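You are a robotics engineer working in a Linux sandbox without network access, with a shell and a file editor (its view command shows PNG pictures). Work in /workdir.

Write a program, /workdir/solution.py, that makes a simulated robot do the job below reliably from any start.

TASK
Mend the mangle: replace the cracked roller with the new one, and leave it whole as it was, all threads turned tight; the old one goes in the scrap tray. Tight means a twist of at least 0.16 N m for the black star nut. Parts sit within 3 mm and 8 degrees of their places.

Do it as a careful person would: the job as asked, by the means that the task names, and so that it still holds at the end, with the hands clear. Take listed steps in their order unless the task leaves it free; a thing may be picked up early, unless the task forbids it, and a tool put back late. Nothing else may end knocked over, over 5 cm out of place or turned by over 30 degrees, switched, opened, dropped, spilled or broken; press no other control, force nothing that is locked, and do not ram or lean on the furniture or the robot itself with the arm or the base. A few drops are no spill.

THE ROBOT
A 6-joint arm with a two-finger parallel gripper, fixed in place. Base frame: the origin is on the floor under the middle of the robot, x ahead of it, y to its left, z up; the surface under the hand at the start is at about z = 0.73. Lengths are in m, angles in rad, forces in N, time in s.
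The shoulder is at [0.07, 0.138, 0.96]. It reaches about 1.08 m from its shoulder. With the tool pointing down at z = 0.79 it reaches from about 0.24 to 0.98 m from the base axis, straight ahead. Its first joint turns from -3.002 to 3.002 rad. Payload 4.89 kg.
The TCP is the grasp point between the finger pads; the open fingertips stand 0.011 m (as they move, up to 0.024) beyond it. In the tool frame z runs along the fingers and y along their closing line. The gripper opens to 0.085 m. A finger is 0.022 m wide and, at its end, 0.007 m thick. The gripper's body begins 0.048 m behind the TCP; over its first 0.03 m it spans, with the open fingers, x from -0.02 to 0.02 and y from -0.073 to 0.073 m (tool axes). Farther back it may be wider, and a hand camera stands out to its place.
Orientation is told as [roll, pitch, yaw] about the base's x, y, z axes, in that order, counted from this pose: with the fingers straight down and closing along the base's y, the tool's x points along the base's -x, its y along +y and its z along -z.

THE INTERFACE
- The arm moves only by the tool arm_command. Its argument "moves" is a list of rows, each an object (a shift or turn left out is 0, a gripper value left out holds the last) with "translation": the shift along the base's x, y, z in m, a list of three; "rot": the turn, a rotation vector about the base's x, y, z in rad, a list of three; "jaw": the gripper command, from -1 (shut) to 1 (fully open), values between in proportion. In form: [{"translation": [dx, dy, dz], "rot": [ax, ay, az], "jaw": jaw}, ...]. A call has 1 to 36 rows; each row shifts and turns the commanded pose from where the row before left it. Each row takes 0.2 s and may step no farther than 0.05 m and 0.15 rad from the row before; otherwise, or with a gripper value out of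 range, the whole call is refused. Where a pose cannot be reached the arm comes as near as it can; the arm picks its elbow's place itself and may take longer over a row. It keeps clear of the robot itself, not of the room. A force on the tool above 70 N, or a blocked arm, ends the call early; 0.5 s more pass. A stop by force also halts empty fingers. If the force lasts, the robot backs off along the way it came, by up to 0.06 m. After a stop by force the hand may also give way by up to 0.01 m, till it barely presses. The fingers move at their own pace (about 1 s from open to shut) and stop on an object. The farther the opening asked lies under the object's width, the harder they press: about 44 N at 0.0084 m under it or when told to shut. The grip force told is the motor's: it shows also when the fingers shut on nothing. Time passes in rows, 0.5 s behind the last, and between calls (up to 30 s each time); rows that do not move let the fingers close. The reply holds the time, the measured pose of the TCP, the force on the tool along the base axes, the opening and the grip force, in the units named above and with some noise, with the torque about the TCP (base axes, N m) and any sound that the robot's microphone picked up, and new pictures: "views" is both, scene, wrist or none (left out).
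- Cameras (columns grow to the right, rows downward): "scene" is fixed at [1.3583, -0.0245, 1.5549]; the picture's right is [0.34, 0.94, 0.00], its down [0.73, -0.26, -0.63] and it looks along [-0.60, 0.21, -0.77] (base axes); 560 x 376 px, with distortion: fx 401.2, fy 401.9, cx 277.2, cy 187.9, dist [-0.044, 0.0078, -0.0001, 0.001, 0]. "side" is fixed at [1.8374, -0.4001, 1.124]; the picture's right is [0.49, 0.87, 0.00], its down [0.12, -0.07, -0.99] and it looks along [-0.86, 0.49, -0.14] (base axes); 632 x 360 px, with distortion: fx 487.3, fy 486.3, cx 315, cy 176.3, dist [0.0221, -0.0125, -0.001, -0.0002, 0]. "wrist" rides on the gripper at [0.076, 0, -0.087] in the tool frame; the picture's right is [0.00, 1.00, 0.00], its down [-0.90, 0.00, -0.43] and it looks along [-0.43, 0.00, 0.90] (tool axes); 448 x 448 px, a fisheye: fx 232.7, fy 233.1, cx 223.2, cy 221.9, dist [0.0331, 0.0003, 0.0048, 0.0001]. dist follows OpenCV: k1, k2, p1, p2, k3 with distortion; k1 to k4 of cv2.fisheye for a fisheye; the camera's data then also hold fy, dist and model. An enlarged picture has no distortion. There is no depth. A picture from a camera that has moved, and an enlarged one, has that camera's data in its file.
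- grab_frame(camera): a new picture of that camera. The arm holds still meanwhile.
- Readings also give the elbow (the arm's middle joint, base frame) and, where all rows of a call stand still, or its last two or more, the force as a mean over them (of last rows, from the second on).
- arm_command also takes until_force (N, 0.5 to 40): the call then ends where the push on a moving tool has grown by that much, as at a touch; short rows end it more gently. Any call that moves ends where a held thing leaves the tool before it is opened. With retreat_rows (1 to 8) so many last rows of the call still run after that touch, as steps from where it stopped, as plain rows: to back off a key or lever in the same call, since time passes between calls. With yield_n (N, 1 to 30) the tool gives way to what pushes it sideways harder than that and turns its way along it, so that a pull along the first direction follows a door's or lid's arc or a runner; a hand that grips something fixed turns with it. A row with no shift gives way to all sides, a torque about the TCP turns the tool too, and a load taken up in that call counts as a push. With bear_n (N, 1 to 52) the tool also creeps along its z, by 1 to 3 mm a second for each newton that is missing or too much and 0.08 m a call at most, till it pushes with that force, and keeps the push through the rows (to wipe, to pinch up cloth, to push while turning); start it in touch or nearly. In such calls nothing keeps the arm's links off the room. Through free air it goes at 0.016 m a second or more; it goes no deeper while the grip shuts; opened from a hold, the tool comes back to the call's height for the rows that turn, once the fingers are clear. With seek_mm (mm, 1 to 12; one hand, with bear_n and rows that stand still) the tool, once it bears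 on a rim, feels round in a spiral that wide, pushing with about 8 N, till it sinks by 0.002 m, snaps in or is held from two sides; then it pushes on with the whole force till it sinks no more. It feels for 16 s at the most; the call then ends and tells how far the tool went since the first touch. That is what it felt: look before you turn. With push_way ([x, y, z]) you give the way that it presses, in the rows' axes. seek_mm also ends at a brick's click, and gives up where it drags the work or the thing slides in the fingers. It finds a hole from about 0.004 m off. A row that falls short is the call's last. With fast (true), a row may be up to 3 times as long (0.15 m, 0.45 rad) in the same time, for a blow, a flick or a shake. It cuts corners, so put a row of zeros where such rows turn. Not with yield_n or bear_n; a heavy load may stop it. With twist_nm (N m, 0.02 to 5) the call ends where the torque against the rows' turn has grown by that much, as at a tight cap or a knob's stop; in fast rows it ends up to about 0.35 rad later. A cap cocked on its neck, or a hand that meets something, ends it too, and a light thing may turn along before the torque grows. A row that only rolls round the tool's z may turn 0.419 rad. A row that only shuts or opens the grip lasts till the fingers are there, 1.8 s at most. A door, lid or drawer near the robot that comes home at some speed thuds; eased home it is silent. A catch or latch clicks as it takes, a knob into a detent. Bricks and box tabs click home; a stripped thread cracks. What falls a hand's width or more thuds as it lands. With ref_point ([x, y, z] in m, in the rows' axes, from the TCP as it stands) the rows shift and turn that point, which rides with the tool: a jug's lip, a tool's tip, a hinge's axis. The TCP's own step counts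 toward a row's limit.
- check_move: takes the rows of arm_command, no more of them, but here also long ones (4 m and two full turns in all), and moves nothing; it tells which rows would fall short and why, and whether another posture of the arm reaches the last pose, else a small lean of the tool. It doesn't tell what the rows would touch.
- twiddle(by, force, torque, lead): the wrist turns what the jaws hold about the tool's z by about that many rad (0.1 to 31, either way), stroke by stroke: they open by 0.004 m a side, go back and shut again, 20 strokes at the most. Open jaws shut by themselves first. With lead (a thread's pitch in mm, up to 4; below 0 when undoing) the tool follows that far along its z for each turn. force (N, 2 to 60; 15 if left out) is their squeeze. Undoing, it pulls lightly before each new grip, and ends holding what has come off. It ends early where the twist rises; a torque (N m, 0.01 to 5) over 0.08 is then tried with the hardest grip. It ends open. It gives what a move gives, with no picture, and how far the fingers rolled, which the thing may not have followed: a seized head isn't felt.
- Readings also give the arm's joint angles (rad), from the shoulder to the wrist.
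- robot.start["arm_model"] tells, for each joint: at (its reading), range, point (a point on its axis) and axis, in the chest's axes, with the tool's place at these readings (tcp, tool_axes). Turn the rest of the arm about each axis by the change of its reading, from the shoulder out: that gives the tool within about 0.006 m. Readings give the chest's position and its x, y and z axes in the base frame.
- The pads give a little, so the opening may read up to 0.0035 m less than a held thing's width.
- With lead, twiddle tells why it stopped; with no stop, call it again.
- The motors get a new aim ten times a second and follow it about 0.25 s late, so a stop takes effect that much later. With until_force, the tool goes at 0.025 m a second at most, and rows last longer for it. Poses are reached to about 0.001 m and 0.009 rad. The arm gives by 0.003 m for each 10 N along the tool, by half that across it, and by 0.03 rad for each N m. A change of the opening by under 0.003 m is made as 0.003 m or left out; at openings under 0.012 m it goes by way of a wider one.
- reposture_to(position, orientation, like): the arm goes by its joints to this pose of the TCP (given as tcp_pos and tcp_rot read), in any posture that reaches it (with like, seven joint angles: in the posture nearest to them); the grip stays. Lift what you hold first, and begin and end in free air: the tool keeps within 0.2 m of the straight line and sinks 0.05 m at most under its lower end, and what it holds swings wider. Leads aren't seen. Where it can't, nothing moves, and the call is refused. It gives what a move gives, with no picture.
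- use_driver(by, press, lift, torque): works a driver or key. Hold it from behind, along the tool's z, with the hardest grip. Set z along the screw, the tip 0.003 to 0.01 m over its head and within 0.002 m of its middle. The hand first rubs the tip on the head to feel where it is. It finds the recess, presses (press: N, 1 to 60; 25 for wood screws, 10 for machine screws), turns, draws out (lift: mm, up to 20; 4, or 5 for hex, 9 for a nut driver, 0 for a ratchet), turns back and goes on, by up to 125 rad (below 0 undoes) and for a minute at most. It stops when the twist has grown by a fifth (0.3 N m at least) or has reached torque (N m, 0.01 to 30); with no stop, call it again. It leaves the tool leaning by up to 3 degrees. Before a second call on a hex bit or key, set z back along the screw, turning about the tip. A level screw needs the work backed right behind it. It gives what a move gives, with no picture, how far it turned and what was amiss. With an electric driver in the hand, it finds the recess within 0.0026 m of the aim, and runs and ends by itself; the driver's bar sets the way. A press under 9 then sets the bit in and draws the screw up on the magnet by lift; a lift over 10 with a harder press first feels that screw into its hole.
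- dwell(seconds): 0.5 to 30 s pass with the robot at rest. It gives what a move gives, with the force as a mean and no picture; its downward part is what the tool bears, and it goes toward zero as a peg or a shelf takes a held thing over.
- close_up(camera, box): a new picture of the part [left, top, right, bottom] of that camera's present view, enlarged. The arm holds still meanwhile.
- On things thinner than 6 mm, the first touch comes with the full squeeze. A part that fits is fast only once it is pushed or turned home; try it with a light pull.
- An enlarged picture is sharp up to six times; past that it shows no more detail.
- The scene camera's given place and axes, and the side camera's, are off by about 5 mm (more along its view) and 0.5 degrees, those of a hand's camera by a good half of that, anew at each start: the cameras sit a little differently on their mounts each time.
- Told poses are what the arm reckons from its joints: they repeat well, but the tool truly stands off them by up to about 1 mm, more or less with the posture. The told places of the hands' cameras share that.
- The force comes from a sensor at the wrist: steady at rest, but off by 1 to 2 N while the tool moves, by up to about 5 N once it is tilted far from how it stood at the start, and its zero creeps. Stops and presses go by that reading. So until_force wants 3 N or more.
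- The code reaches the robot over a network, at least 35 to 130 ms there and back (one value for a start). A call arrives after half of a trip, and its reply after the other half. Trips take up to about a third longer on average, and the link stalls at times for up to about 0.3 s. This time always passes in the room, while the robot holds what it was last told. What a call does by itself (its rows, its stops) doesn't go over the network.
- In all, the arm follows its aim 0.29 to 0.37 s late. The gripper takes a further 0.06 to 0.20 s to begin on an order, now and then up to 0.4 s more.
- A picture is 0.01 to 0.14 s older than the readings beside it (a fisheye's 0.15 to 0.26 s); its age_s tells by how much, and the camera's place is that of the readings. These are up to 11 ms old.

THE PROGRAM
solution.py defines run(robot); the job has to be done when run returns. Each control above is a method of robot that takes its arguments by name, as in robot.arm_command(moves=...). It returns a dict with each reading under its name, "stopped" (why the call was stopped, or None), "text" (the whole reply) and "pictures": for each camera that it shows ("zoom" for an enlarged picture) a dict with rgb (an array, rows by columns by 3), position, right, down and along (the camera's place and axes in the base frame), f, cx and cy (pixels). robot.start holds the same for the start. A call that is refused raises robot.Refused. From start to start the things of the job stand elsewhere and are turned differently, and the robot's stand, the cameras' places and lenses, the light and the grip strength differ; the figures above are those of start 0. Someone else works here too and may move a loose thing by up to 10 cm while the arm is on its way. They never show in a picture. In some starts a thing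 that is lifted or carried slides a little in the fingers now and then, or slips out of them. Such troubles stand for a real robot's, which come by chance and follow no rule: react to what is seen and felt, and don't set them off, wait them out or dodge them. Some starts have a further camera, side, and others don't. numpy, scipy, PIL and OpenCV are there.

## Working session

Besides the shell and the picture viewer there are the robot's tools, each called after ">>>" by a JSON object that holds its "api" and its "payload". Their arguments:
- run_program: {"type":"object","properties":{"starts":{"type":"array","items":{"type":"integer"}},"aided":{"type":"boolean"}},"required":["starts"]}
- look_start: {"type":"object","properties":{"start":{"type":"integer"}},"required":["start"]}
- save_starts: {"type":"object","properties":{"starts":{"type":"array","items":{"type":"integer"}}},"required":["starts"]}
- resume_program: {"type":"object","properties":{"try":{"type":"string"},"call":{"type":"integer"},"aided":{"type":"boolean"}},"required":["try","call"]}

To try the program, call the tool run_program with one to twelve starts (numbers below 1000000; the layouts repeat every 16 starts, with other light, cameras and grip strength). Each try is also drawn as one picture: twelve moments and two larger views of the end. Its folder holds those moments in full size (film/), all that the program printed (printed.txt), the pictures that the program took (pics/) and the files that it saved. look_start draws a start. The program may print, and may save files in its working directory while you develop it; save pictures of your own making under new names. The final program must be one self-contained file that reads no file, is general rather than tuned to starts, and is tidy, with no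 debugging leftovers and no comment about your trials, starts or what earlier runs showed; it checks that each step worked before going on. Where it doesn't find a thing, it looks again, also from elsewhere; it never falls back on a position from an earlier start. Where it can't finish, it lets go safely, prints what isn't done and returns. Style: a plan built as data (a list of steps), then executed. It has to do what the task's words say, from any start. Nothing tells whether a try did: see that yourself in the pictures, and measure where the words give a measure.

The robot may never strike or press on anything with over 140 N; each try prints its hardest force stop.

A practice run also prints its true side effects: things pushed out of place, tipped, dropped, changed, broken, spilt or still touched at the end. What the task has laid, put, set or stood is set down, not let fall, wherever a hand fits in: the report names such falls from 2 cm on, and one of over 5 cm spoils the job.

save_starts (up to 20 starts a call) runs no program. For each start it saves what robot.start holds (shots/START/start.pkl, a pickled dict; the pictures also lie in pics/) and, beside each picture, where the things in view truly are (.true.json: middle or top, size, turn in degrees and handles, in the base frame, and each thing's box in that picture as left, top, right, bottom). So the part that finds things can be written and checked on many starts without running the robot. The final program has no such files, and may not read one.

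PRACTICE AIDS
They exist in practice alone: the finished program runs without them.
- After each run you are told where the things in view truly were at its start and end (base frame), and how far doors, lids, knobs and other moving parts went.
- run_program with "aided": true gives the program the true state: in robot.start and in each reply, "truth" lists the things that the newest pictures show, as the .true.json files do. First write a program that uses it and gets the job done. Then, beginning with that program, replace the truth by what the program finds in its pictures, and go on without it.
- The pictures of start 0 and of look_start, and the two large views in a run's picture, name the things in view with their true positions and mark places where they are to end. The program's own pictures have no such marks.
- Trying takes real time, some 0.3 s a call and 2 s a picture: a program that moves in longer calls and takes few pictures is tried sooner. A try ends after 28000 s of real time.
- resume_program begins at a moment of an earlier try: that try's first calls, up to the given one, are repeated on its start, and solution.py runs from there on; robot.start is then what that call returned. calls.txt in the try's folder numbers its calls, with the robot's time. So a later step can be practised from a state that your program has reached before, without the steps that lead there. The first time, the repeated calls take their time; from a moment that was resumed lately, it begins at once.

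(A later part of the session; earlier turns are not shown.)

```bash
cd /workdir; cat dev/p1_model.py dev/p2_vision.py
```

```text
"""Mends the mangle: takes it apart, scraps the cracked roller, fits the new one and closes it up again.

Things are found by matching their shapes to the pictures. The job itself is the list PLAN at the end.
Lengths are in m, angles in rad. The hand's frame has z up, y along the closing line and the camera at -x.
"""
import copy

import cv2
import numpy as np
from scipy import ndimage
from scipy.spatial import ConvexHull
from scipy.spatial.transform import Rotation

X, Y, Z = np.eye(3)
TABLE = 0.73


# ---------------------------------------------------------------- geometry

def turn(vector):
    return Rotation.from_rotvec(vector).as_matrix()


def rotvec(matrix):
    return Rotation.from_matrix(matrix).as_rotvec()


def norm(v):
    return np.linalg.norm(v, axis=-1)


def unit(v):
    return v / np.maximum(norm(v), 1e-12)[..., None]


def wrap(angle, period=2 * np.pi):
    return (angle + period / 2) % period - period / 2


def ramp(value, low, high):
    return np.clip((value - low) / (high - low), 0, 1)


def swing(a, b):
    """The shortest turn, as a rotation vector, from direction a to direction b."""
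    axis = np.cross(a, b)
    return unit(axis) * np.arctan2(norm(axis), a @ b)


class Pose:
    """A place p with axes R."""

    def __init__(self, p=(0, 0, 0), R=None):
        self.p = np.array(p, float)
        self.R = np.eye(3) if R is None else np.array(R, float)

    @staticmethod
    def flat(p, yaw):
        return Pose(p, turn(yaw * Z))

    @property
    def lean(self):
        return swing(Z, self.R[:, 2])

    @property
    def yaw(self):
        level = turn(-self.lean) @ self.R
        return np.arctan2(level[1, 0], level[0, 0])

    def __call__(self, points):
        return np.asarray(points) @ self.R.T + self.p

    def __mul__(self, other):
        return Pose(self(other.p), self.R @ other.R)

    def __add__(self, shift):
        return Pose(self.p + shift, self.R)

    def inv(self):
        return Pose(-self.R.T @ self.p, self.R.T)

    def nudged(self, change):
        """Shifted by change[:3] and turned by change[3:], both in its own axes."""
        return self * Pose(change[:3], turn(change[3:]))

    def at_height(self, z):
        return Pose([self.p[0], self.p[1], z], self.R)


def circle(centre, axis, radius, n=24):
    axis = unit(np.array(axis, float))
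    u = unit(np.cross(Y if abs(axis[1]) < 0.9 else X, axis))
    angles = np.arange(n)[:, None] * 2 * np.pi / n
    return np.array(centre) + np.reshape(radius, (-1, 1)) * (np.cos(angles) * u + np.sin(angles) * np.cross(axis, u))


class Shape:
    """A rigid thing made of coloured convex pieces: what it hides and which edges it shows."""

    def __init__(self, spacing=0.002):
        self.spacing = spacing
        self.pieces, self.rods = [], []
        self.corners, self.points, self.tangents = np.zeros((3, 0, 3))

    def spread(self, a, b):
        n = max(1, round(norm(b - a) / self.spacing))
        return a + (np.arange(n)[:, None] + 0.5) / n * (b - a)

    def line(self, a, b):
        points = self.spread(a, b)
        self.points = np.vstack([self.points, points])
        self.tangents = np.vstack([self.tangents, np.tile(unit(b - a), (len(points), 1))])

    def loop(self, corners):
        for a, b in zip(corners, np.roll(corners, -1, 0)):
            self.line(a, b)
        return self

    def piece(self, corners, colour=None):
        self.pieces.append((np.unique(ConvexHull(corners).equations.round(6), axis=0), colour))
        self.corners = np.vstack([self.corners, corners])
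        return self

    def prism(self, outline, lift, colour=None, edges=True):
        outline = np.array(outline, float)
        if edges:
            self.loop(outline).loop(outline + lift)
            for corner in outline:
                self.line(corner, corner + lift)
        return self.piece(np.vstack([outline, outline + lift]), colour)

    def box(self, xs, ys, zs, colour=None, edges=True):
        foot = [(xs[i], ys[j], zs[0]) for i, j in ((0, 0), (1, 0), (1, 1), (0, 1))]
        return self.prism(foot, (zs[1] - zs[0]) * Z, colour, edges)

    def rod(self, a, b, radius, colour=None, rims=(0, 1), edges=True):
        ends = np.array([a, b], float)
        circles = [circle(end, ends[1] - ends[0], radius) for end in ends]
        if edges:
            self.rods.append((*ends, radius))
            for k in rims:
                self.loop(circles[k])
        return self.piece(np.vstack(circles), colour)

    def joined(self, others):
        """One shape of this one and of (shape, pose) pairs."""
        whole = Shape(self.spacing)
        for shape, pose in [(self, Pose())] + list(others):
            whole.corners = np.vstack([whole.corners, pose(shape.corners)])
            whole.points = np.vstack([whole.points, pose(shape.points)])
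            whole.tangents = np.vstack([whole.tangents, shape.tangents @ pose.R.T])
            whole.rods += [(pose(a), pose(b), radius) for a, b, radius in shape.rods]
            for planes, colour in shape.pieces:
                normals = planes[:, :3] @ pose.R.T
                whole.pieces.append((np.c_[normals, planes[:, 3] - normals @ pose.p], colour))
        return whole

    def edges(self, eye):
        """Edge points and their directions, with the outlines of the round pieces as seen from eye."""
        points, tangents = [self.points], [self.tangents]
        for a, b, radius in self.rods:
            axis, spine = unit(b - a), self.spread(a, b)
            out = (eye - a) - ((eye - a) @ axis) * axis
            cos = radius / max(norm(out), radius)
            for side in (-1, 1):
                points.append(spine + radius * (cos * unit(out) + side * np.sqrt(1 - cos ** 2) * np.cross(axis, unit(out))))
                tangents.append(np.tile(axis, (len(spine), 1)))
        return np.vstack(points), np.vstack(tangents)

    def hits(self, eye, points, slack=0.0):
        """For each piece, at which share of the way from eye to each point it is met (inf: not at all)."""
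        shares = []
        for planes, _ in self.pieces:
            rate = (points - eye) @ planes[:, :3].T
            rate[np.abs(rate) < 1e-12] = 1e-12
            crossing = -(planes[:, :3] @ eye + planes[:, 3] + slack) / rate
            enter = np.maximum(np.where(rate < 0, crossing, 0).max(1), 0)
            leave = np.minimum(np.where(rate > 0, crossing, 1).min(1), 1)
            shares.append(np.where(enter < leave, enter, np.inf))
        return np.array(shares)

    def hides(self, eye, points):
        return np.isfinite(self.hits(eye, points, 0.0003)).any(0)

    def gap(self, points):
        """About how near the nearest of the points comes."""
        return min((points @ planes[:, :3].T + planes[:, 3]).max(1).min() for planes, _ in self.pieces)


def both(value):
    return -value, value


# ---------------------------------------------------------------- the mangle's parts and the hand

STUD_X, STUD_TOP, CHEEK_X = 0.12, 0.1296, 0.095
PITCH = 0.00125
FREE_RUN = 0.008  # a nut rests on the start of its thread this far above its seat


def frame_shape():
    """The frame; its origin is on the table under the bar's middle. Room for the crank is kept at both ends."""
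    shape = Shape(0.003).box(both(0.1341), both(0.0541), (0, 0.0123), 'green')
    cheek = ((0.0107, 0.0123), (0.0428, 0.0123), (0.0225, 0.08), (0.0145, 0.08), (0.0107, 0.0747))
    for end in (-1, 1):
        for side in (-1, 1):
            shape.prism([(end * 0.0882, side * y, z) for y, z in cheek], end * 0.0138 * X, 'green')
        shape.box(sorted((end * 0.088, end * 0.128)), both(0.011), (0.0123, 0.047), 'green', edges=False)
        shape.rod((end * STUD_X, 0, 0.05), (end * STUD_X, 0, STUD_TOP - 0.001), 0.0039, rims=())
        shape.loop(circle((end * STUD_X, 0, STUD_TOP), Z, 0.003))
        shape.rod((end * 0.138, 0, 0.03), (end * 0.148, 0, 0.03), 0.028, edges=False)
        shape.rod((end * 0.148, 0, 0.03), (end * 0.18, 0, 0.03), 0.02, edges=False)
    return shape.rod((-0.08, 0, 0.0294), (0.08, 0, 0.0294), 0.015, 'cream')


def bar_shape():
    shape = Shape().box(both(0.1351), both(0.014), both(0.006), 'wood')
    for end in (-1, 1):
        shape.loop(circle((end * STUD_X, 0, 0.006), Z, 0.0045))
    return shape


def nut_shape():
    radii = 0.01386 + 0.00113 * np.cos(np.arange(48) * np.pi / 4)
    shape = Shape().rod(-0.008 * Z, 0.008 * Z, 0.0128, 'black', edges=False)
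    for face in (-0.008 * Z, 0.008 * Z):
        shape.loop(circle(face, Z, radii, 48)).loop(circle(face, Z, radii[::2] * 0.328))
    return shape


def block_shape():
    shape = Shape(0.001).box(both(0.0077), both(0.01), (-0.013, 0.0126), 'wood')
    for end in (-1, 1):
        shape.box(sorted((end * 0.0077, end * 0.0116)), both(0.016), (-0.0062, 0.0126), 'wood')
    return shape


def roller_shape(colour):
    shape = Shape().rod(-0.0799 * X, 0.0799 * X, 0.0148, colour)
    for end in (-X, X):
        shape.rod(0.0799 * end, 0.0868 * end, 0.0123, rims=(1,)).rod(0.0868 * end, 0.1036 * end, 0.0091, 'wood', rims=(1,))
    return shape


def tray_shape():
    shape = Shape(0.004).box(both(0.12), both(0.045), (0, 0.004), 'pale', edges=False)
    arc = np.radians([0, 30, 60, 90])
    for radius in (0.0115, 0.015):
        shape.loop(np.array([(sx * 0.11 + radius * np.cos(a), sy * 0.035 + radius * np.sin(a), 0.03)
                             for k, (sx, sy) in enumerate(((1, 1), (-1, 1), (-1, -1), (1, -1))) for a in arc + k * np.pi / 2]))
    shape.corners = np.vstack([shape.corners, shape.points])
    return shape


def fingertip(width):
    """How far the fingertips stand below the TCP at this opening."""
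    return np.interp(width, [0.0, 0.03, 0.05, 0.07, 0.085], [0.024, 0.023, 0.021, 0.0163, 0.011])


def hand_shape(width, camera=False):
    tip, half = -fingertip(width), width / 2
    shape = Shape().box(both(0.03), both(0.045), (0.054, 0.16), edges=False)
    if camera:
        shape.box((-0.105, -0.03), both(0.025), (0.06, 0.13), edges=False)
    link = [(half + 0.002, tip + 0.034), (half + 0.034, tip + 0.034), (0.075, 0.07), (0.06, 0.1), (0.004, 0.1), (0.004, 0.07)]
    for side in (-1, 1):
        shape.box(both(0.0125), sorted((side * (half - 0.0003), side * (half + 0.011))), (tip - 0.0015, tip + 0.04), edges=False)
        shape.prism([(-0.021, side * y, z) for y, z in link], 0.042 * X, edges=False)
    return shape


FRAME, BAR, NUT, BLOCK, TRAY = frame_shape(), bar_shape(), nut_shape(), block_shape(), tray_shape()
OLD_ROLLER, NEW_ROLLER = roller_shape('wood'), roller_shape('cream')
CRADLE = Shape(0.003).box(both(0.115), both(0.035), (0, 0.005), 'sage')


# ---------------------------------------------------------------- pictures

class View:
    """One picture with its camera. fix corrects the camera's told place; blockers are (shape, pose) pairs in the way."""

    def __init__(self, picture, fix=np.zeros(6), blockers=()):
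        self.rgb = cv2.GaussianBlur(np.asarray(picture['rgb'], np.float32), (0, 0), 0.8)
        axes = np.array([picture['right'], picture['down'], picture['along']]).T
        self.told = Pose(picture['position'], Rotation.from_matrix(axes).as_matrix())
        self.camera = self.told.nudged(fix)
        self.focal = np.array([picture['f'], picture.get('fy', picture['f'])])
        self.centre = np.array([picture['cx'], picture['cy']])
        self.dist = picture.get('dist')
        self.fisheye = picture.get('model') == 'fisheye'
        self.blockers = list(blockers)
        self.grey = np.array([100.0, 102.0, 104.0])

    def correct(self, fix):
        self.camera = self.told.nudged(fix)

    def past(self, blockers):
        """The same view with more things in the way."""
        view = copy.copy(self)
        view.blockers = self.blockers + list(blockers)
        return view

    def project(self, points, camera=None):
        v = (camera or self.camera).inv()(points)
        if self.fisheye:
            out = np.maximum(np.hypot(v[..., 0], v[..., 1]), 1e-9)
            angle = np.minimum(np.arctan2(out, v[..., 2]), 1.5)
            xy = v[..., :2] * (angle * np.polyval([*self.dist[::-1], 1], angle ** 2) / out)[..., None]
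        else:
            xy = np.clip(v[..., :2] / np.maximum(v[..., 2:], 1e-3), -1.5, 1.5)
            if self.dist is not None:
                k1, k2, p1, p2, k3 = self.dist
                x, y = xy[..., 0], xy[..., 1]
                s = x * x + y * y
                gain = np.polyval([k3, k2, k1, 1], s)
                xy = np.stack([x * gain + 2 * p1 * x * y + p2 * (s + 2 * x * x),
                               y * gain + p1 * (s + 2 * y * y) + 2 * p2 * x * y], -1)
        return xy * self.focal + self.centre

    def sees(self, points, others=()):
        uv = self.project(points)
        size = np.array(self.rgb.shape[1::-1])
        seen = ((uv >= 2) & (uv <= size - 3)).all(-1)
        if self.fisheye:
            seen &= norm(uv - self.centre) < 0.56 * size[0]
        for shape, pose in list(others) + self.blockers:
            if seen.any():
                seen[seen] = ~shape.hides(pose.inv()(self.camera.p), pose.inv()(points[seen]))
        return seen

    def sample(self, uv):
        uv = np.asarray(uv, np.float32).reshape(len(uv), -1, 2)
        return cv2.remap(self.rgb, uv[..., 0], uv[..., 1], cv2.INTER_LINEAR, borderMode=cv2.BORDER_REPLICATE)

    def balance(self, table_points, others=()):
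        """Takes the bare table's colour as the measure for all colours in this picture."""
        seen = table_points[self.sees(table_points, others)]
        if len(seen) >= 10:
            self.grey = np.median(self.sample(self.project(seen))[:, 0], axis=0)

    def likeness(self, rgb, colour):
        """How well pixels suit a named colour, from 0 to 1."""
        red, green, blue = np.moveaxis(np.log((rgb + 8) / (self.grey + 8)), -1, 0).astype(np.float32)
        warm, verdant, light = red - blue, green - (red + blue) / 2, (red + green + blue) / 3
        neutral = ramp(np.hypot(warm / 1.8, verdant), 0.13, 0.07)
        if colour == 'green':
            return ramp(verdant, 0.08, 0.2) * ramp(green - red, 0.08, 0.2)
        if colour == 'wood':
            return ramp(warm, 0.35, 0.55) * ramp(green - red, 0.0, -0.1)
        if colour == 'cream':
            return ramp(light, 0.1, 0.4) * ramp(warm, 0.0, 0.12) * ramp(warm, 0.65, 0.5)
        if colour == 'sage':
            return ramp(verdant, 0.04, 0.09) * ramp(light, -0.3, 0.0)
        if colour == 'black':
            return ramp(light, 0.15, -0.5) * ramp(np.hypot(warm / 1.8, verdant), 0.3, 0.15)
        if colour == 'pale':
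            return ramp(light, -0.2, 0.3) * ramp(np.hypot(warm / 1.8, verdant), 0.25, 0.15)
        return neutral * ramp(light, -1.4, -0.9) * ramp(light, 0.75, 0.5)

    def top_view(self, grid, z):
        """The picture laid out on a level grid at height z, and where on it there is something to see."""
        points = np.dstack([grid, np.full(grid.shape[:2], z)])
        coarse = points[::3, ::3]
        seen = self.sees(coarse.reshape(-1, 3)).reshape(coarse.shape[:2])
        seen = ndimage.binary_erosion(seen, border_value=1).repeat(3, 0).repeat(3, 1)[:len(grid), :grid.shape[1]]
        return self.sample(self.project(points)), seen

    def trace(self, shape, pose, reach, others=()):
        """For each visible edge point of the shape: the picture's edge within reach (m) of it, and how clear it is."""
        points, tangents = shape.edges(pose.inv()(self.camera.p))
        world = pose(points)
        uv = self.project(world)
        along = (self.project(world + 1e-4 * tangents @ pose.R.T) - uv) / 1e-4
        scale = self.focal[0] / norm(world - self.camera.p)
        keep = self.sees(world, [(shape, pose)] + list(others)) & (norm(along) > 0.25 * scale)
        if keep.sum() < 8:
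            return None
        uv, along, scale = uv[keep], unit(along[keep]), scale[keep]
        across = along[:, ::-1] * [1, -1]
        span = np.maximum(reach * scale, 1.5)
        steps = np.arange(-np.ceil(span.max()) - 1.5, np.ceil(span.max()) + 1.6, 0.5)
        line = uv[:, None] + steps[:, None] * across[:, None]
        profile = sum(self.sample(line + k * along[:, None]) for k in (-1.2, 0, 1.2)) / 3
        slope = norm(profile[:, 2:] - profile[:, :-2]) / np.sqrt(profile[:, 1:-1].mean(2) / 100 + 0.15)
        before, peak, after = slope[:, :-2], slope[:, 1:-1], slope[:, 2:]
        offset = steps[2:-2] + 0.25 * (after - before) / np.maximum(2 * peak - before - after, 1e-6)
        clear = peak ** 2 / (peak ** 2 + 36)
        merit = np.where((peak >= before) & (peak > after) & (np.abs(offset) <= span[:, None]),
                         clear * np.sqrt(peak) * np.exp(-1.5 * np.minimum(offset / span[:, None], 9) ** 2), 0)
        best = np.arange(len(uv)), merit.argmax(1)
        shift = np.where(merit[best] > 0, offset[best], 0)
        return dict(points=points[keep], across=across, found=uv + shift[:, None] * across, shift=shift,
                    clear=np.where(merit[best] > 0, clear[best], 0), span=span, lengthwise=np.abs(tangents[keep, 0]) > 0.7)

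    def agreement(self, shape, pose, others=(), strict=True):
        """The share of the shape's visible edges that the picture bears out; if strict, both along and across the shape."""
        edges = self.trace(shape, pose, 0.001, others)
        if edges is None:
            return 0.0
        borne = edges['clear'] * np.exp(-(edges['shift'] / edges['span']) ** 2)
        kinds = (borne[edges['lengthwise']], borne[~edges['lengthwise']]) if strict else (borne,)
        return float(min(kind.sum() / max(len(kind), 12) for kind in kinds))


ON_TABLE = np.array([0.02, 0.02, 1e-5, 1e-5, 1e-5, 0.2])


def fit(views, shape, pose, slack=ON_TABLE, reach=0.004, others=(), fix=None):
    """Moves a shape, by about slack at most, till its edges lie on those in the views.

    others are (shape, pose) pairs that move with it and may hide it. Given the hand camera's
    correction fix, it refines that as well. Returns the pose and the correction.
    """
    free = 6 if fix is None else 12
    x = np.r_[np.zeros(6), np.zeros(6) if fix is None else fix]
    prior = 1 / np.r_[slack, [0.003] * 3, [0.008] * 3][:free] ** 2
    for span in np.r_[np.geomspace(reach, 0.0008, 6), 0.0008, 0.0008]:
        now = pose.nudged(x[:6])
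        rows, misses, weights, scales = [], [], [], []
        for view in views:
            if fix is not None:
                view.correct(x[6:])
            edges = view.trace(shape, now, span, [(other, now * place) for other, place in others])
            if edges is None:
                continue

            def miss(y, view=view, edges=edges):
                camera = view.camera if fix is None else view.told.nudged(y[6:])
                uv = view.project(pose.nudged(y[:6])(edges['points']), camera)
                return ((uv - edges['found']) * edges['across']).sum(1)

            misses.append(miss(x))
            rows.append(np.stack([(miss(x + 1e-6 * e) - misses[-1]) / 1e-6 for e in np.eye(12)[:free]], 1))
            weights.append(edges['clear'])
            scales.append(edges['span'] / 2)
        if not rows:
            break
        J, r, w, scale = np.vstack(rows), *map(np.concatenate, (misses, weights, scales))
        step = np.zeros(free)
        for _ in range(6):
            weighted = J.T * (0.1 * w / (1 + ((r + J @ step) / scale) ** 2) / scale ** 2)
            step = -np.linalg.solve(weighted @ J + np.diag(prior), weighted @ r + prior * x[:free])
        x[:free] += step
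    return pose.nudged(x[:6]), x[6:]


def level_grid(centre, radius, cell):
    steps = np.arange(-round(radius / cell), round(radius / cell) + 1) * cell
    return np.dstack(np.meshgrid(centre[0] + steps, centre[1] + steps, indexing='ij'))


def thin(items, count):
    return items[np.unique(np.linspace(0, len(items) - 1, count).astype(int))] if len(items) else items


def stencil(shape, cell):
    """What the shape shows from above: rows of (feature, point, weight), where a feature is 'edge' or a colour."""
    eye = 50 * Z
    points, tangents = shape.edges(eye)
    shown = thin(np.flatnonzero(~shape.hides(eye, points) & (np.abs(tangents[:, 2]) < 0.3)), 110)
    marks = [('edge', points[k], np.exp(2j * np.arctan2(tangents[k, 0], -tangents[k, 1])) / len(shown)) for k in shown]
    size = np.abs(shape.corners[:, :2]).max()
    grid = level_grid((0, 0), size * 1.1 + 5 * cell + 0.006, max(cell, size / 40))
    floor = np.dstack([grid, np.full(grid.shape[:2], shape.corners[:, 2].min())]).reshape(-1, 3)
    shares = shape.hits(eye, floor - 0.001 * Z)
    covered = np.isfinite(shares).any(0)
    colours = np.array([colour or '' for _, colour in shape.pieces])[shares.argmin(0)]
    painted = np.unique(colours[covered & (colours != '')])
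    for colour in painted:
        own = thin(np.flatnonzero(covered & (colours == colour)), 37)
        marks += [(colour, eye + shares[:, k].min() * (floor[k] - eye), 0.6 / len(own) / len(painted)) for k in own]
    gap = ndimage.distance_transform_edt(~covered.reshape(grid.shape[:2])).ravel() * max(cell, size / 40)
    ring = thin(np.flatnonzero((gap > 0.1 * size + cell) & (gap <= 0.1 * size + 4 * cell + 0.004)), 37)
    return marks + [('table', floor[k], 0.4 / len(ring)) for k in ring]


def search(view, shape, z, centre, radius, cell, yaws, allowed=None, count=4):
    """The likeliest level poses of a shape with its origin at height z and at an allowed place, as (score, pose) pairs."""
    marks = stencil(shape, cell)
    rim = int(max(norm(point[:2]) for _, point, _ in marks) / cell) + 2
    grid = level_grid(centre, radius + rim * cell, cell)
    layer = max(2 * cell, 0.003)
    top = max(point[2] for _, point, _ in marks)
    marks = [(feature, round((top - point[2]) / layer), point, weight) for feature, point, weight in marks]
    pictures = {level: view.top_view(grid, z + top - level * layer) for level in {mark[1] for mark in marks}}
    maps = {}
    for feature, level in {mark[:2] for mark in marks}:
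        rgb, seen = pictures[level]
        if feature == 'edge':
            slope = (cv2.Sobel(rgb, -1, 0, 1) + 1j * cv2.Sobel(rgb, -1, 1, 0)) / 8
            double = (slope ** 2).sum(2) / (rgb.mean(2) / 100 + 0.15)
            maps[feature, level] = (double / (np.abs(double) + 16) * seen).astype(np.complex64)
        else:
            maps[feature, level] = np.where(seen, view.likeness(rgb, feature), 0.3).astype(np.float32)
    n = len(grid) - 2 * rim
    best, best_yaw = np.full((n, n), -np.inf), np.zeros((n, n))
    for yaw in yaws:
        score, spin = np.zeros((n, n), np.float32), turn(yaw * Z)
        for feature, level, point, weight in marks:
            i, j = np.round(spin[:2] @ point / cell).astype(int) + rim
            patch = maps[feature, level][i:i + n, j:j + n]
            score += (patch * np.complex64(np.conj(weight * np.exp(2j * yaw)))).real if feature == 'edge' else patch * weight
        best_yaw[score > best] = yaw
        best = np.maximum(best, score)
    peaks = best == ndimage.maximum_filter(best, 2 * max(3, rim // 3) + 1)
    peaks = np.argwhere(peaks & allowed(grid[rim:-rim, rim:-rim]) if allowed else peaks)
    peaks = sorted(map(tuple, peaks), key=lambda k: -best[k])[:count]
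    return [(float(best[i, j]), Pose.flat([*grid[i + rim, j + rim], z], best_yaw[i, j])) for i, j in peaks]
```

```bash
cd /workdir; cat dev/p3_arm.py
```

```text
# ---------------------------------------------------------------- the arm

SHOULDER = np.array([0.06, 0.0, 0.96])
LONGEST = 0.805  # the most that the arm is stretched, from shoulder to wrist
SPIN = 2.8  # how far the wrist is rolled to either side
TRAVEL = 0.905  # at this height the hand and its load clear the mangle


class Trouble(Exception):
    """Something did not work out; the step is tried anew."""


def posture(hand):
    """The way that the arm points and how far it is stretched when the hand has this pose."""
    wrist = hand(0.242 * Z) - SHOULDER
    heading = np.arctan2(wrist[1], wrist[0]) - np.arcsin(min(0.134 / norm(wrist[:2]), 1))
    side = turn(heading * Z) @ Y
    return heading, norm(wrist - 0.134 * side - 0.1 * unit(np.cross(side, hand.R[:, 2])))


def spin_of(hand):
    return wrap(posture(hand)[0] - hand.yaw)


def upright(place, spin):
    return Pose.flat(place, posture(Pose(place))[0] - spin)


def within_reach(hand, pivot=None):
    """The hand's pose, leaned outward about pivot as little as the arm's length needs."""
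    pivot = Pose(hand.p if pivot is None else pivot)
    side = turn(posture(hand)[0] * Z) @ Y
    for angle in np.arange(0, 0.6, 0.01):
        leaned = Pose(pivot.p, turn(-angle * side)) * pivot.inv() * hand
        if posture(leaned)[1] <= LONGEST:
            return leaned
    raise Trouble('the place is out of reach')


def outward(place):
    return unit((place - SHOULDER) * [1, 1, 0])


def radius_of(place):
    return norm(place[..., :2] - SHOULDER[:2])


class Arm:
    """Moves the hand to poses. hand is its measured pose, aim the pose that it was last sent to."""

    def __init__(self, robot):
        self.robot = robot
        self.read(robot.start)
        self.aim = self.hand

    def read(self, reply):
        self.hand = Pose(reply['tcp_pos'], Rotation.from_euler('xyz', reply['tcp_rot']).as_matrix())
        self.width, self.spin = reply['gripper_width'], reply['joint angles'][-1]
        self.force, self.twist = np.array(reply['wrist_force']), reply['moment'][2]
        self.stopped = reply['stopped']

    def send(self, rows, **options):
        """Runs rows and tells whether all of them ran."""
        for first in range(0, len(rows), 36):
            batch = rows[first:first + 36]
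            self.reply = self.robot.arm_command(moves=batch, **options)
            self.read(self.reply)
            for row in batch:
                self.aim = Pose(self.aim.p + row.get('translation', 0), turn(row.get('rot', 0 * Z)) @ self.aim.R)
            if self.stopped:
                self.aim = self.hand
                return False
        return True

    def rows(self, poses, step, swivel=0.14):
        rows, last = [], self.aim
        for pose in poses:
            shift, spin = pose.p - last.p, rotvec(pose.R @ last.R.T)
            count = int(np.ceil(max(norm(shift) / step, norm(spin) / swivel, 1e-6)))
            rows += [dict(translation=(shift / count).tolist(), rot=(spin / count).tolist())] * count
            last = pose
        return rows

    def go(self, *poses, step=0.04):
        """Moves through free air."""
        if not self.send(self.rows(poses, step)):
            raise Trouble(f'the arm was stopped ({self.stopped})')
        miss = np.r_[self.hand.p - self.aim.p, rotvec(self.hand.R @ self.aim.R.T)]
        share = 0.3 if norm(miss[:3]) < 0.003 and norm(miss[3:]) < 0.03 else 1
        self.aim = Pose(self.aim.p + share * miss[:3], turn(share * miss[3:]) @ self.aim.R)

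    def travel(self, goal, height=TRAVEL):
        """Goes up, across and down to goal, with the wrist kept inside its range."""
        start, path = self.aim, []
        spins = self.spin, spin_of(goal)
        if norm((goal.p - start.p)[:2]) > 0.008 or abs(spins[1] - spins[0]) > 0.08:
            a, b = (pose.at_height(max(pose.p[2], height)) for pose in (start, goal))
            swivel = posture(b)[0] - spins[1] - posture(a)[0] + spins[0]
            count = int(np.ceil(max(norm(b.p - a.p) / 0.038, abs(swivel) / 0.125, 1)))
            for share in np.linspace(0, 1, count + 1)[int(start.p[2] >= height - 0.002):]:
                place = Pose(a.p + share * (b.p - a.p), turn(a.lean + share * (b.lean - a.lean)))
                path.append(within_reach(place * Pose.flat(0 * Z, posture(place)[0] - np.interp(share, (0, 1), spins))))
        self.go(*path, *([] if path and goal.p[2] >= height else [goal]))

    def feel(self, goal, force=6, step=0.003):
        """Creeps toward goal and tells whether it met something on the way."""
        return not self.send(self.rows([goal], step), until_force=force)

    def rise(self, height=TRAVEL):
        if self.aim.p[2] < height:
            self.go(within_reach(self.aim.at_height(height)))

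    def jaws(self, width):
        self.send([dict(jaw=float(np.clip(width / 0.0425 - 1, -1, 1)))])

    def roll(self, spin, lead=0.0, step=0.4, **options):
        """Rolls the wrist to spin, following a thread of this lead, and tells whether it got there."""
        angle = self.spin - spin
        count = int(np.ceil(max(abs(angle) / step, 1e-6)))
        row = dict(rot=(self.aim.R[:, 2] * angle / count).tolist(), translation=[0, 0, lead * angle / count / (2 * np.pi)])
        return self.send([row] * count, **options)

    def picture(self):
        self.send([dict(translation=[0, 0, 0])], views='wrist')
        return self.reply['pictures']['wrist']
```

```bash
cd /workdir; sed -n 1,300p dev/p4_job.py
```

```text
# ---------------------------------------------------------------- the things and where they are

SEEN = 0.35  # the least agreement at which a thing counts as seen
CELL = 0.005  # of the table's map
HIGH = 1.06  # the hand's height for an overview


class Thing:
    """Something on the table. heights: where its origin may lie over the table; period: the turn that leaves it alike."""

    def __init__(self, name, shape, heights=(0.0,), period=np.pi, slack=ON_TABLE):
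        self.name, self.shape, self.heights, self.period, self.slack = name, shape, heights, period, slack
        self.size = np.abs(shape.corners).max()
        self.phases = np.arange(4) * period / 4 if shape is NUT else [0]
        self.pose, self.seated = None, False

    def alike(self, pose):
        return [pose * Pose.flat(0 * Z, yaw) for yaw in np.arange(0, 6.28, self.period)]

    def off(self, a, b):
        """How far its ends lie apart in two poses."""
        return norm(a.p - b.p) + self.size * (norm(a.lean - b.lean) + (self.shape is not NUT) * abs(wrap(a.yaw - b.yaw, np.pi)))


class Part(Thing):
    """seat: its place in the frame; grip: the TCP from its middle; depth: how far it is lifted to come clear."""

    def __init__(self, name, shape, heights, seat, grip, width, depth, period=np.pi):
        super().__init__(name, shape, heights, period, np.array([0.01, 0.01, 0.001, 0.03, 0.03, 0.2]))
        self.seat, self.grip, self.width, self.depth = Pose(seat), np.array(grip), width, depth
        self.seated = shape is not NEW_ROLLER


class Workplace:
    """Keeps track of the things and of the free table by the cameras."""

    def __init__(self, robot):
        self.robot, self.arm = robot, Arm(robot)
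        self.frame, self.tray, self.cradle = Thing('mangle', FRAME), Thing('scrap tray', TRAY), Thing('cradle', CRADLE)
        self.bar = Part('spring bar', BAR, (0.006,), (0, 0, 0.102), (-0.012, 0, 0.02), 0.028, 0.039)
        self.old, self.new = (Part(name, shape, heights, (0, 0, 0.06), (0, 0, 0.0135), 0.0296, 0.037) for name, shape, heights in
                              (('cracked roller', OLD_ROLLER, (0.015, 0.019)), ('new roller', NEW_ROLLER, (0.027, 0.015))))
        ends = (('first', -1), ('second', 1))
        self.blocks = [Part(f'{name} block', BLOCK, (0.013,), (end * CHEEK_X, 0, 0.0826), (0, 0, 0.0265), 0.032, 0.017) for name, end in ends]
        self.nuts = [Part(f'{name} nut', NUT, (0.008,), (end * STUD_X, 0, 0.1158), (0, 0, 0.019), 0.0296, 0.027, np.pi / 3) for name, end in ends]
        self.parts = [self.bar, self.old, self.new, *self.blocks, *self.nuts]
        self.things = {thing.name: thing for thing in (self.frame, self.tray, self.cradle, *self.parts)}
        self.held = self.hold = None
        self.fix = np.zeros(6)
        self.grid = self.table = self.home = None
        self.far_views = [View(robot.start['pictures']['wrist'], blockers=[(hand_shape(self.arm.width), self.arm.hand)])]

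    def known(self, *without):
        return [(thing.shape, thing.pose) for thing in self.things.values() if thing.pose and thing not in without]

    def mangle(self):
        return [self.frame] + [part for part in self.parts if part.seated]

    def riders(self):
        return [(part.shape, self.frame.pose.inv() * part.pose if part.pose else part.seat) for part in self.mangle()[1:]]

    def put(self, thing, pose):
        """Notes a thing's pose, and that of what goes with it."""
        if thing is self.frame:
            for part, (_, place) in zip(self.mangle()[1:], self.riders()):
                part.pose = pose * place
        elif thing is self.new and not thing.seated and abs(pose.p[2] - TABLE - thing.heights[0]) < 0.004:
            self.cradle.pose = Pose.flat(pose.at_height(TABLE).p, pose.yaw)
        thing.pose = pose

    def look(self):
        """A view from the hand's camera; it also tells how the held part lies in the fingers."""
        view = View(self.arm.picture(), self.fix, [(hand_shape(self.arm.width), self.arm.hand)])
        self.mind_grip()
        self.balance(view)
        if self.held:
            self.see_held(view)
        return view

    def balance(self, view):
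        bare = circle(self.frame.pose.p, Z, 0.16, 60)[:, :2] if self.table is None else self.grid[::4, ::4][self.table[::4, ::4]]
        view.balance(np.c_[bare, np.full(len(bare), TABLE)], self.known())

    def mind_grip(self):
        """Follows the held part with the hand, and notices when it is gone."""
        part = self.held
        if part:
            part.pose = self.arm.hand * self.hold
            if self.arm.width < part.width - 0.005:
                self.held = None
                part.pose = Pose.flat(part.pose.at_height(TABLE + part.heights[-1]).p, part.pose.yaw)
                raise Trouble(f'the {part.name} has slipped out')

    def see_held(self, view):
        part, hand = self.held, self.arm.hand
        slides = [(0, 0, 0)] + [(x, z, pitch) for x in (0, -0.005, 0.005, -0.01, 0.01) for z in (0, -0.005) for pitch in (0, -0.15, 0.15)]
        found = []
        for x, z, pitch in slides:
            slack = np.array([0.004, 0.0005, 0.004, 0.01, 0.1, 0.01]) if found else np.array([0.001, 0.0005, 0.0005, 0.01, 0.02, 0.01])
            slack[5] += 0.2 * (part.shape is NUT)
            for phase in part.phases:
                lie = Pose(R=self.hold.R @ turn(phase * Z))
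                shape = Shape().joined([(part.shape, lie)])
                pose, _ = fit([view], shape, hand * Pose(self.hold.p + [x, 0, z], turn(pitch * Y)), slack)
                found.append((view.agreement(shape, pose), pose * lie))
            score, pose = max(found, key=lambda match: match[0])
            if score > SEEN + 0.15:
                break
        if score < SEEN:
            raise Trouble(f'the {part.name} is not seen in the fingers')
        part.pose, self.hold = pose, hand.inv() * pose

    def match(self, views, thing, guess, reach):
        """The thing's pose fitted from a guess, and its score: of several views, two must bear it out."""
        riders = self.riders() if thing is self.frame else []
        pose, _ = fit(views, thing.shape, guess, thing.slack * ([0.1, 0.1, 1, 1, 1, 1] if thing.seated else 1), reach, riders)
        if any(other is not thing and other.shape is thing.shape and other.pose and norm(other.pose.p - pose.p) < 0.02 for other in self.parts):
            return 0.0, pose
        riders = [(shape, pose * place) for shape, place in riders]
        return sorted(view.agreement(thing.shape, pose, riders, not thing.seated) for view in views)[-2:][0], pose

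    def guesses(self, view, thing, centre, radius):
        shape = thing.shape.joined(self.riders()) if thing is self.frame else thing.shape
        cell = np.clip(thing.size / 40, 0.0015, 0.004) * (2 if radius > 0.3 else 1)
        yaws = np.linspace(0, thing.period, int(thing.period / min(1.6 * cell / thing.size, 0.2)), endpoint=False)
        allowed = None if self.table is None else self.on_table
        return [guess for height in thing.heights for guess in search(view, shape, TABLE + height, centre, radius, cell, yaws, allowed)]

    def spot(self, views, thing, radius=0.15):
        """Matches a thing where it was last, or else within radius of there, and tells whether it was seen."""
        if thing.seated and not self.spot(views, self.frame, radius):
            return False
        last = (self.frame.pose * thing.seat).at_height(thing.pose.p[2]) if thing.seated else thing.pose
        views = [view.past(self.known(*(self.mangle() if thing is self.frame else [thing]))) for view in views]
        found = [self.match(views, thing, last * Pose.flat(0 * Z, phase), 0.004) for phase in thing.phases] if last else []
        if not thing.seated and not any(score > SEEN + 0.15 for score, _ in found):
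            guesses = [guess for view in views for guess in self.guesses(view, thing, (last or self.frame.pose).p, radius)]
            found += [self.match(views, thing, guess, 0.008) for _, guess in sorted(guesses, key=lambda guess: -guess[0])[:10]]
        score, pose = max(found, key=lambda match: match[0], default=(0, None))
        if score >= SEEN:
            self.put(thing, min(thing.alike(pose), key=lambda twin: abs(wrap(twin.yaw - (last or pose).yaw))))
        return score >= SEEN

    def overviews(self, place):
        """Views to all sides from high over a place."""
        views = []
        for spin in np.copysign(2.1, self.arm.spin) * np.array([1, 0, -1]):
            self.arm.travel(within_reach(upright([*place[:2], HIGH], spin)))
            views.append(self.look())
        return views

    def sweep(self, thing):
        """Looks for a lost thing from high over the mangle, then from over the middle of the table on either side."""
        middle = self.room([])(self.grid)
        places = self.grid[(middle > 0.75 * middle.max()) & (np.abs(radius_of(self.grid) - 0.64) < 0.2)]
        stands, views = [self.frame.pose.p[:2]], []
        for _ in range(3):
            views += self.overviews(stands[-1])
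            if self.spot(views, thing, 0.55):
                return
            if len(places):
                stands.append(places[np.min([norm(places - stand) for stand in stands], 0).argmax()])
        raise Trouble(f'the {thing.name} is not to be found')

    def find(self, thing, stand):
        """Goes to the pose stand(), which depends on the thing, till the thing is seen where that pose assumes it."""
        for _ in range(4):
            before = thing.pose
            self.arm.travel(stand())
            if not self.spot([self.look()], thing):
                self.sweep(thing)
            elif thing.off(before, thing.pose) < 0.008:
                return
        raise Trouble(f'the {thing.name} is not seen from near by')

    def covered(self, things, margin=0.0):
        """The map's cells under these (shape, pose) pairs."""
        cells = np.zeros(self.grid.shape[:2], np.uint8)
        for shape, pose in things:
            corners = np.round((pose(shape.corners)[:, 1::-1] - self.grid[0, 0, ::-1]) / CELL).astype(np.int32)
            cv2.fillConvexPoly(cells, cv2.convexHull(corners), 1)
        return ndimage.distance_transform_edt(cells == 0) * CELL <= margin if things else cells > 0

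    def map_table(self, views):
        """Notes the plain table round the mangle, with that under the known things."""
        self.grid = level_grid(self.frame.pose.p, 0.7, CELL)
        votes = 0
        for view in views:
            rgb, seen = view.past(self.known()).top_view(self.grid, TABLE)
            slope = norm(np.dstack(np.gradient(np.log(rgb + 8), axis=(0, 1))))
            plain = (view.likeness(rgb, 'table') > 0.5) & (slope < 0.12)
            votes = votes + np.where(plain, 1, -1) * (seen & (norm(self.grid - view.camera.p[:2]) < 0.65))
        bare = (votes > 0) | self.covered(self.known(), 0.02) | (votes == 0) & self.covered(self.known(), 0.05)
        patches, _ = ndimage.label(ndimage.binary_opening(bare, iterations=2))
        self.table = patches == patches[len(patches) // 2, len(patches) // 2]

    def on_table(self, places):
        planes = ConvexHull(self.grid[self.table]).equations
        return (places @ planes[:, :2].T + planes[:, 2]).max(-1) < 0.02

    def room(self, things):
        """A function that tells how far points are from these things and from the table's edge."""
        distance = ndimage.distance_transform_edt(np.pad(self.table & ~self.covered(things), 1)) * CELL

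        def clearance(points):
            cells = np.clip(np.round((points[..., :2] - self.grid[0, 0]) / CELL).astype(int) + 1, 0, len(distance) - 1)
            return distance[cells[..., 0], cells[..., 1]]
        return clearance

    def gap(self, hand, part):
        """How near the open hand in this pose comes to anything but the part."""
        others = [(shape, pose) for shape, pose in self.known(part, *self.mangle() * part.seated) if norm((pose.p - hand.p)[:2]) < 0.35]
        points = [pose(np.vstack([shape.corners, shape.edges(Z)[0]])) for shape, pose in others]
        return hand_shape(part.width + 0.018, camera=True).gap(hand.inv()(np.vstack(points))) if points else 1.0

    def handiest(self, hands, part, spin=None):
        """Of these poses of the hand, the one that has room and takes the least turning."""
        def cost(hand):
            own = spin_of(hand)
            return (abs(own - (self.arm.spin if spin is None else spin)) + 0.5 * abs(own) * (spin is None) + 100 * (abs(own) > SPIN)
                    + 500 * max(0.008 - self.gap(hand, part), 0) + 500 * max(posture(hand)[1] - LONGEST, 0))
        return min(hands, key=cost)


# ---------------------------------------------------------------- the steps

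TIGHT = 0.3  # N m, well over what counts as tight


class Job(Workplace):

    def find_mangle(self):
        """Takes hints from the fixed cameras and checks them with the hand's, from a safe distance."""
        arm, start, hints = self.arm, self.robot.start, []
        for name, picture in start['pictures'].items():
            if name != 'wrist':
                hints += self.guesses(View(picture), self.frame, SHOULDER + 0.3 * X, 1.0)[:2 if name == 'scene' else 1]
        places = [pose.p for _, pose in sorted(hints, key=lambda hint: -hint[0]) if 0.3 < radius_of(pose.p) < 1.1]
        places += [SHOULDER + turn(angle * Z) @ outward(arm.hand.p) * 0.7 for angle in (0, -0.6, 0.6, -1.2, 1.2)]
        height, inner = max(start['tcp_pos'][2], 1.02), radius_of(np.array(start['tcp_pos']))
        for place in places:
            spin = np.copysign(1.57, arm.spin)
            for radius, z in ((inner, height), (max(radius_of(place) - 0.25, 0.4), 1.02)):
                arm.travel(upright((SHOULDER + radius * outward(place)) * [1, 1, 0] + z * Z, spin))
            self.put(self.frame, Pose.flat([*place[:2], TABLE], 0))
            self.far_views.append(self.look())
            if self.spot(self.far_views[-1:], self.frame, 0.3):
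                for view in self.far_views:
                    self.balance(view)
                return
        raise Trouble('the mangle is not to be found')

    def survey(self):
        """Looks at the mangle from all round: that corrects the hand camera's told place and shows the free table."""
        views = self.overviews(self.frame.pose.p)
        for spin, end in zip(np.copysign(0.8, self.arm.spin) * np.array([3, 1, -1, -3]), (-1, 1, -1, 1)):
            place = self.frame.pose([0.06 * end, 0, TRAVEL - TABLE])
            self.arm.travel(within_reach(upright(place - max(radius_of(place) - 0.88, 0) * outward(place), spin)))
            views.append(self.look())
        places = [self.frame.pose.p for view in views if self.spot([view], self.frame)]
        if len(places) < 5:
            raise Trouble('the mangle is not seen from all round')
        pose, fix = fit(views, FRAME.joined(self.riders()), Pose(np.mean(places, 0), self.frame.pose.R), reach=0.012, fix=self.fix)
        pose, fix = fit(views, FRAME, pose, reach=0.003, others=self.riders(), fix=fix)
        self.put(self.frame, pose)
        if sum(view.agreement(FRAME, pose, self.known(self.frame)) < SEEN for view in views) > 1:
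            raise Trouble('the views of the mangle do not agree')
        self.fix, self.home = fix, pose
        for view in self.far_views:
            view.correct(fix)
        self.map_table(self.far_views + views)
        for thing in (self.new, self.tray):
            if not self.spot(self.far_views + views[:3], thing, 0.55):
                self.sweep(thing)
        self.map_table(self.far_views + views)

    def grasp(self, part, spin=None, grip=None):
        """Looks at a part and shuts the fingers on it."""
        arm = self.arm

        def hand():
            place = part.pose.p
            if part.shape is NUT and part.seated:
                return upright((self.frame.pose * part.seat).at_height(place[2]).p + part.grip, arm.spin)
            hands = [pose * Pose(part.grip if grip is None else grip) for pose in part.alike(Pose.flat(place, part.pose.yaw))]
            return self.handiest([within_reach(pose, place) for pose in hands], part, spin)

        arm.jaws(part.width + 0.018)
        self.find(part, lambda: within_reach(hand().at_height(TRAVEL)))
        if hand().p[2] < TRAVEL - 0.055:
            self.find(part, lambda: hand() + 0.032 * Z)
        if part.shape is NUT and part.seated:
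            arm.roll(spin)
        goal = hand()
        arm.go(goal + 0.03 * Z)
        if arm.feel(goal, 8, 0.005):
            raise Trouble(f'the fingers met something on their way to the {part.name}')
        arm.jaws(0)
```

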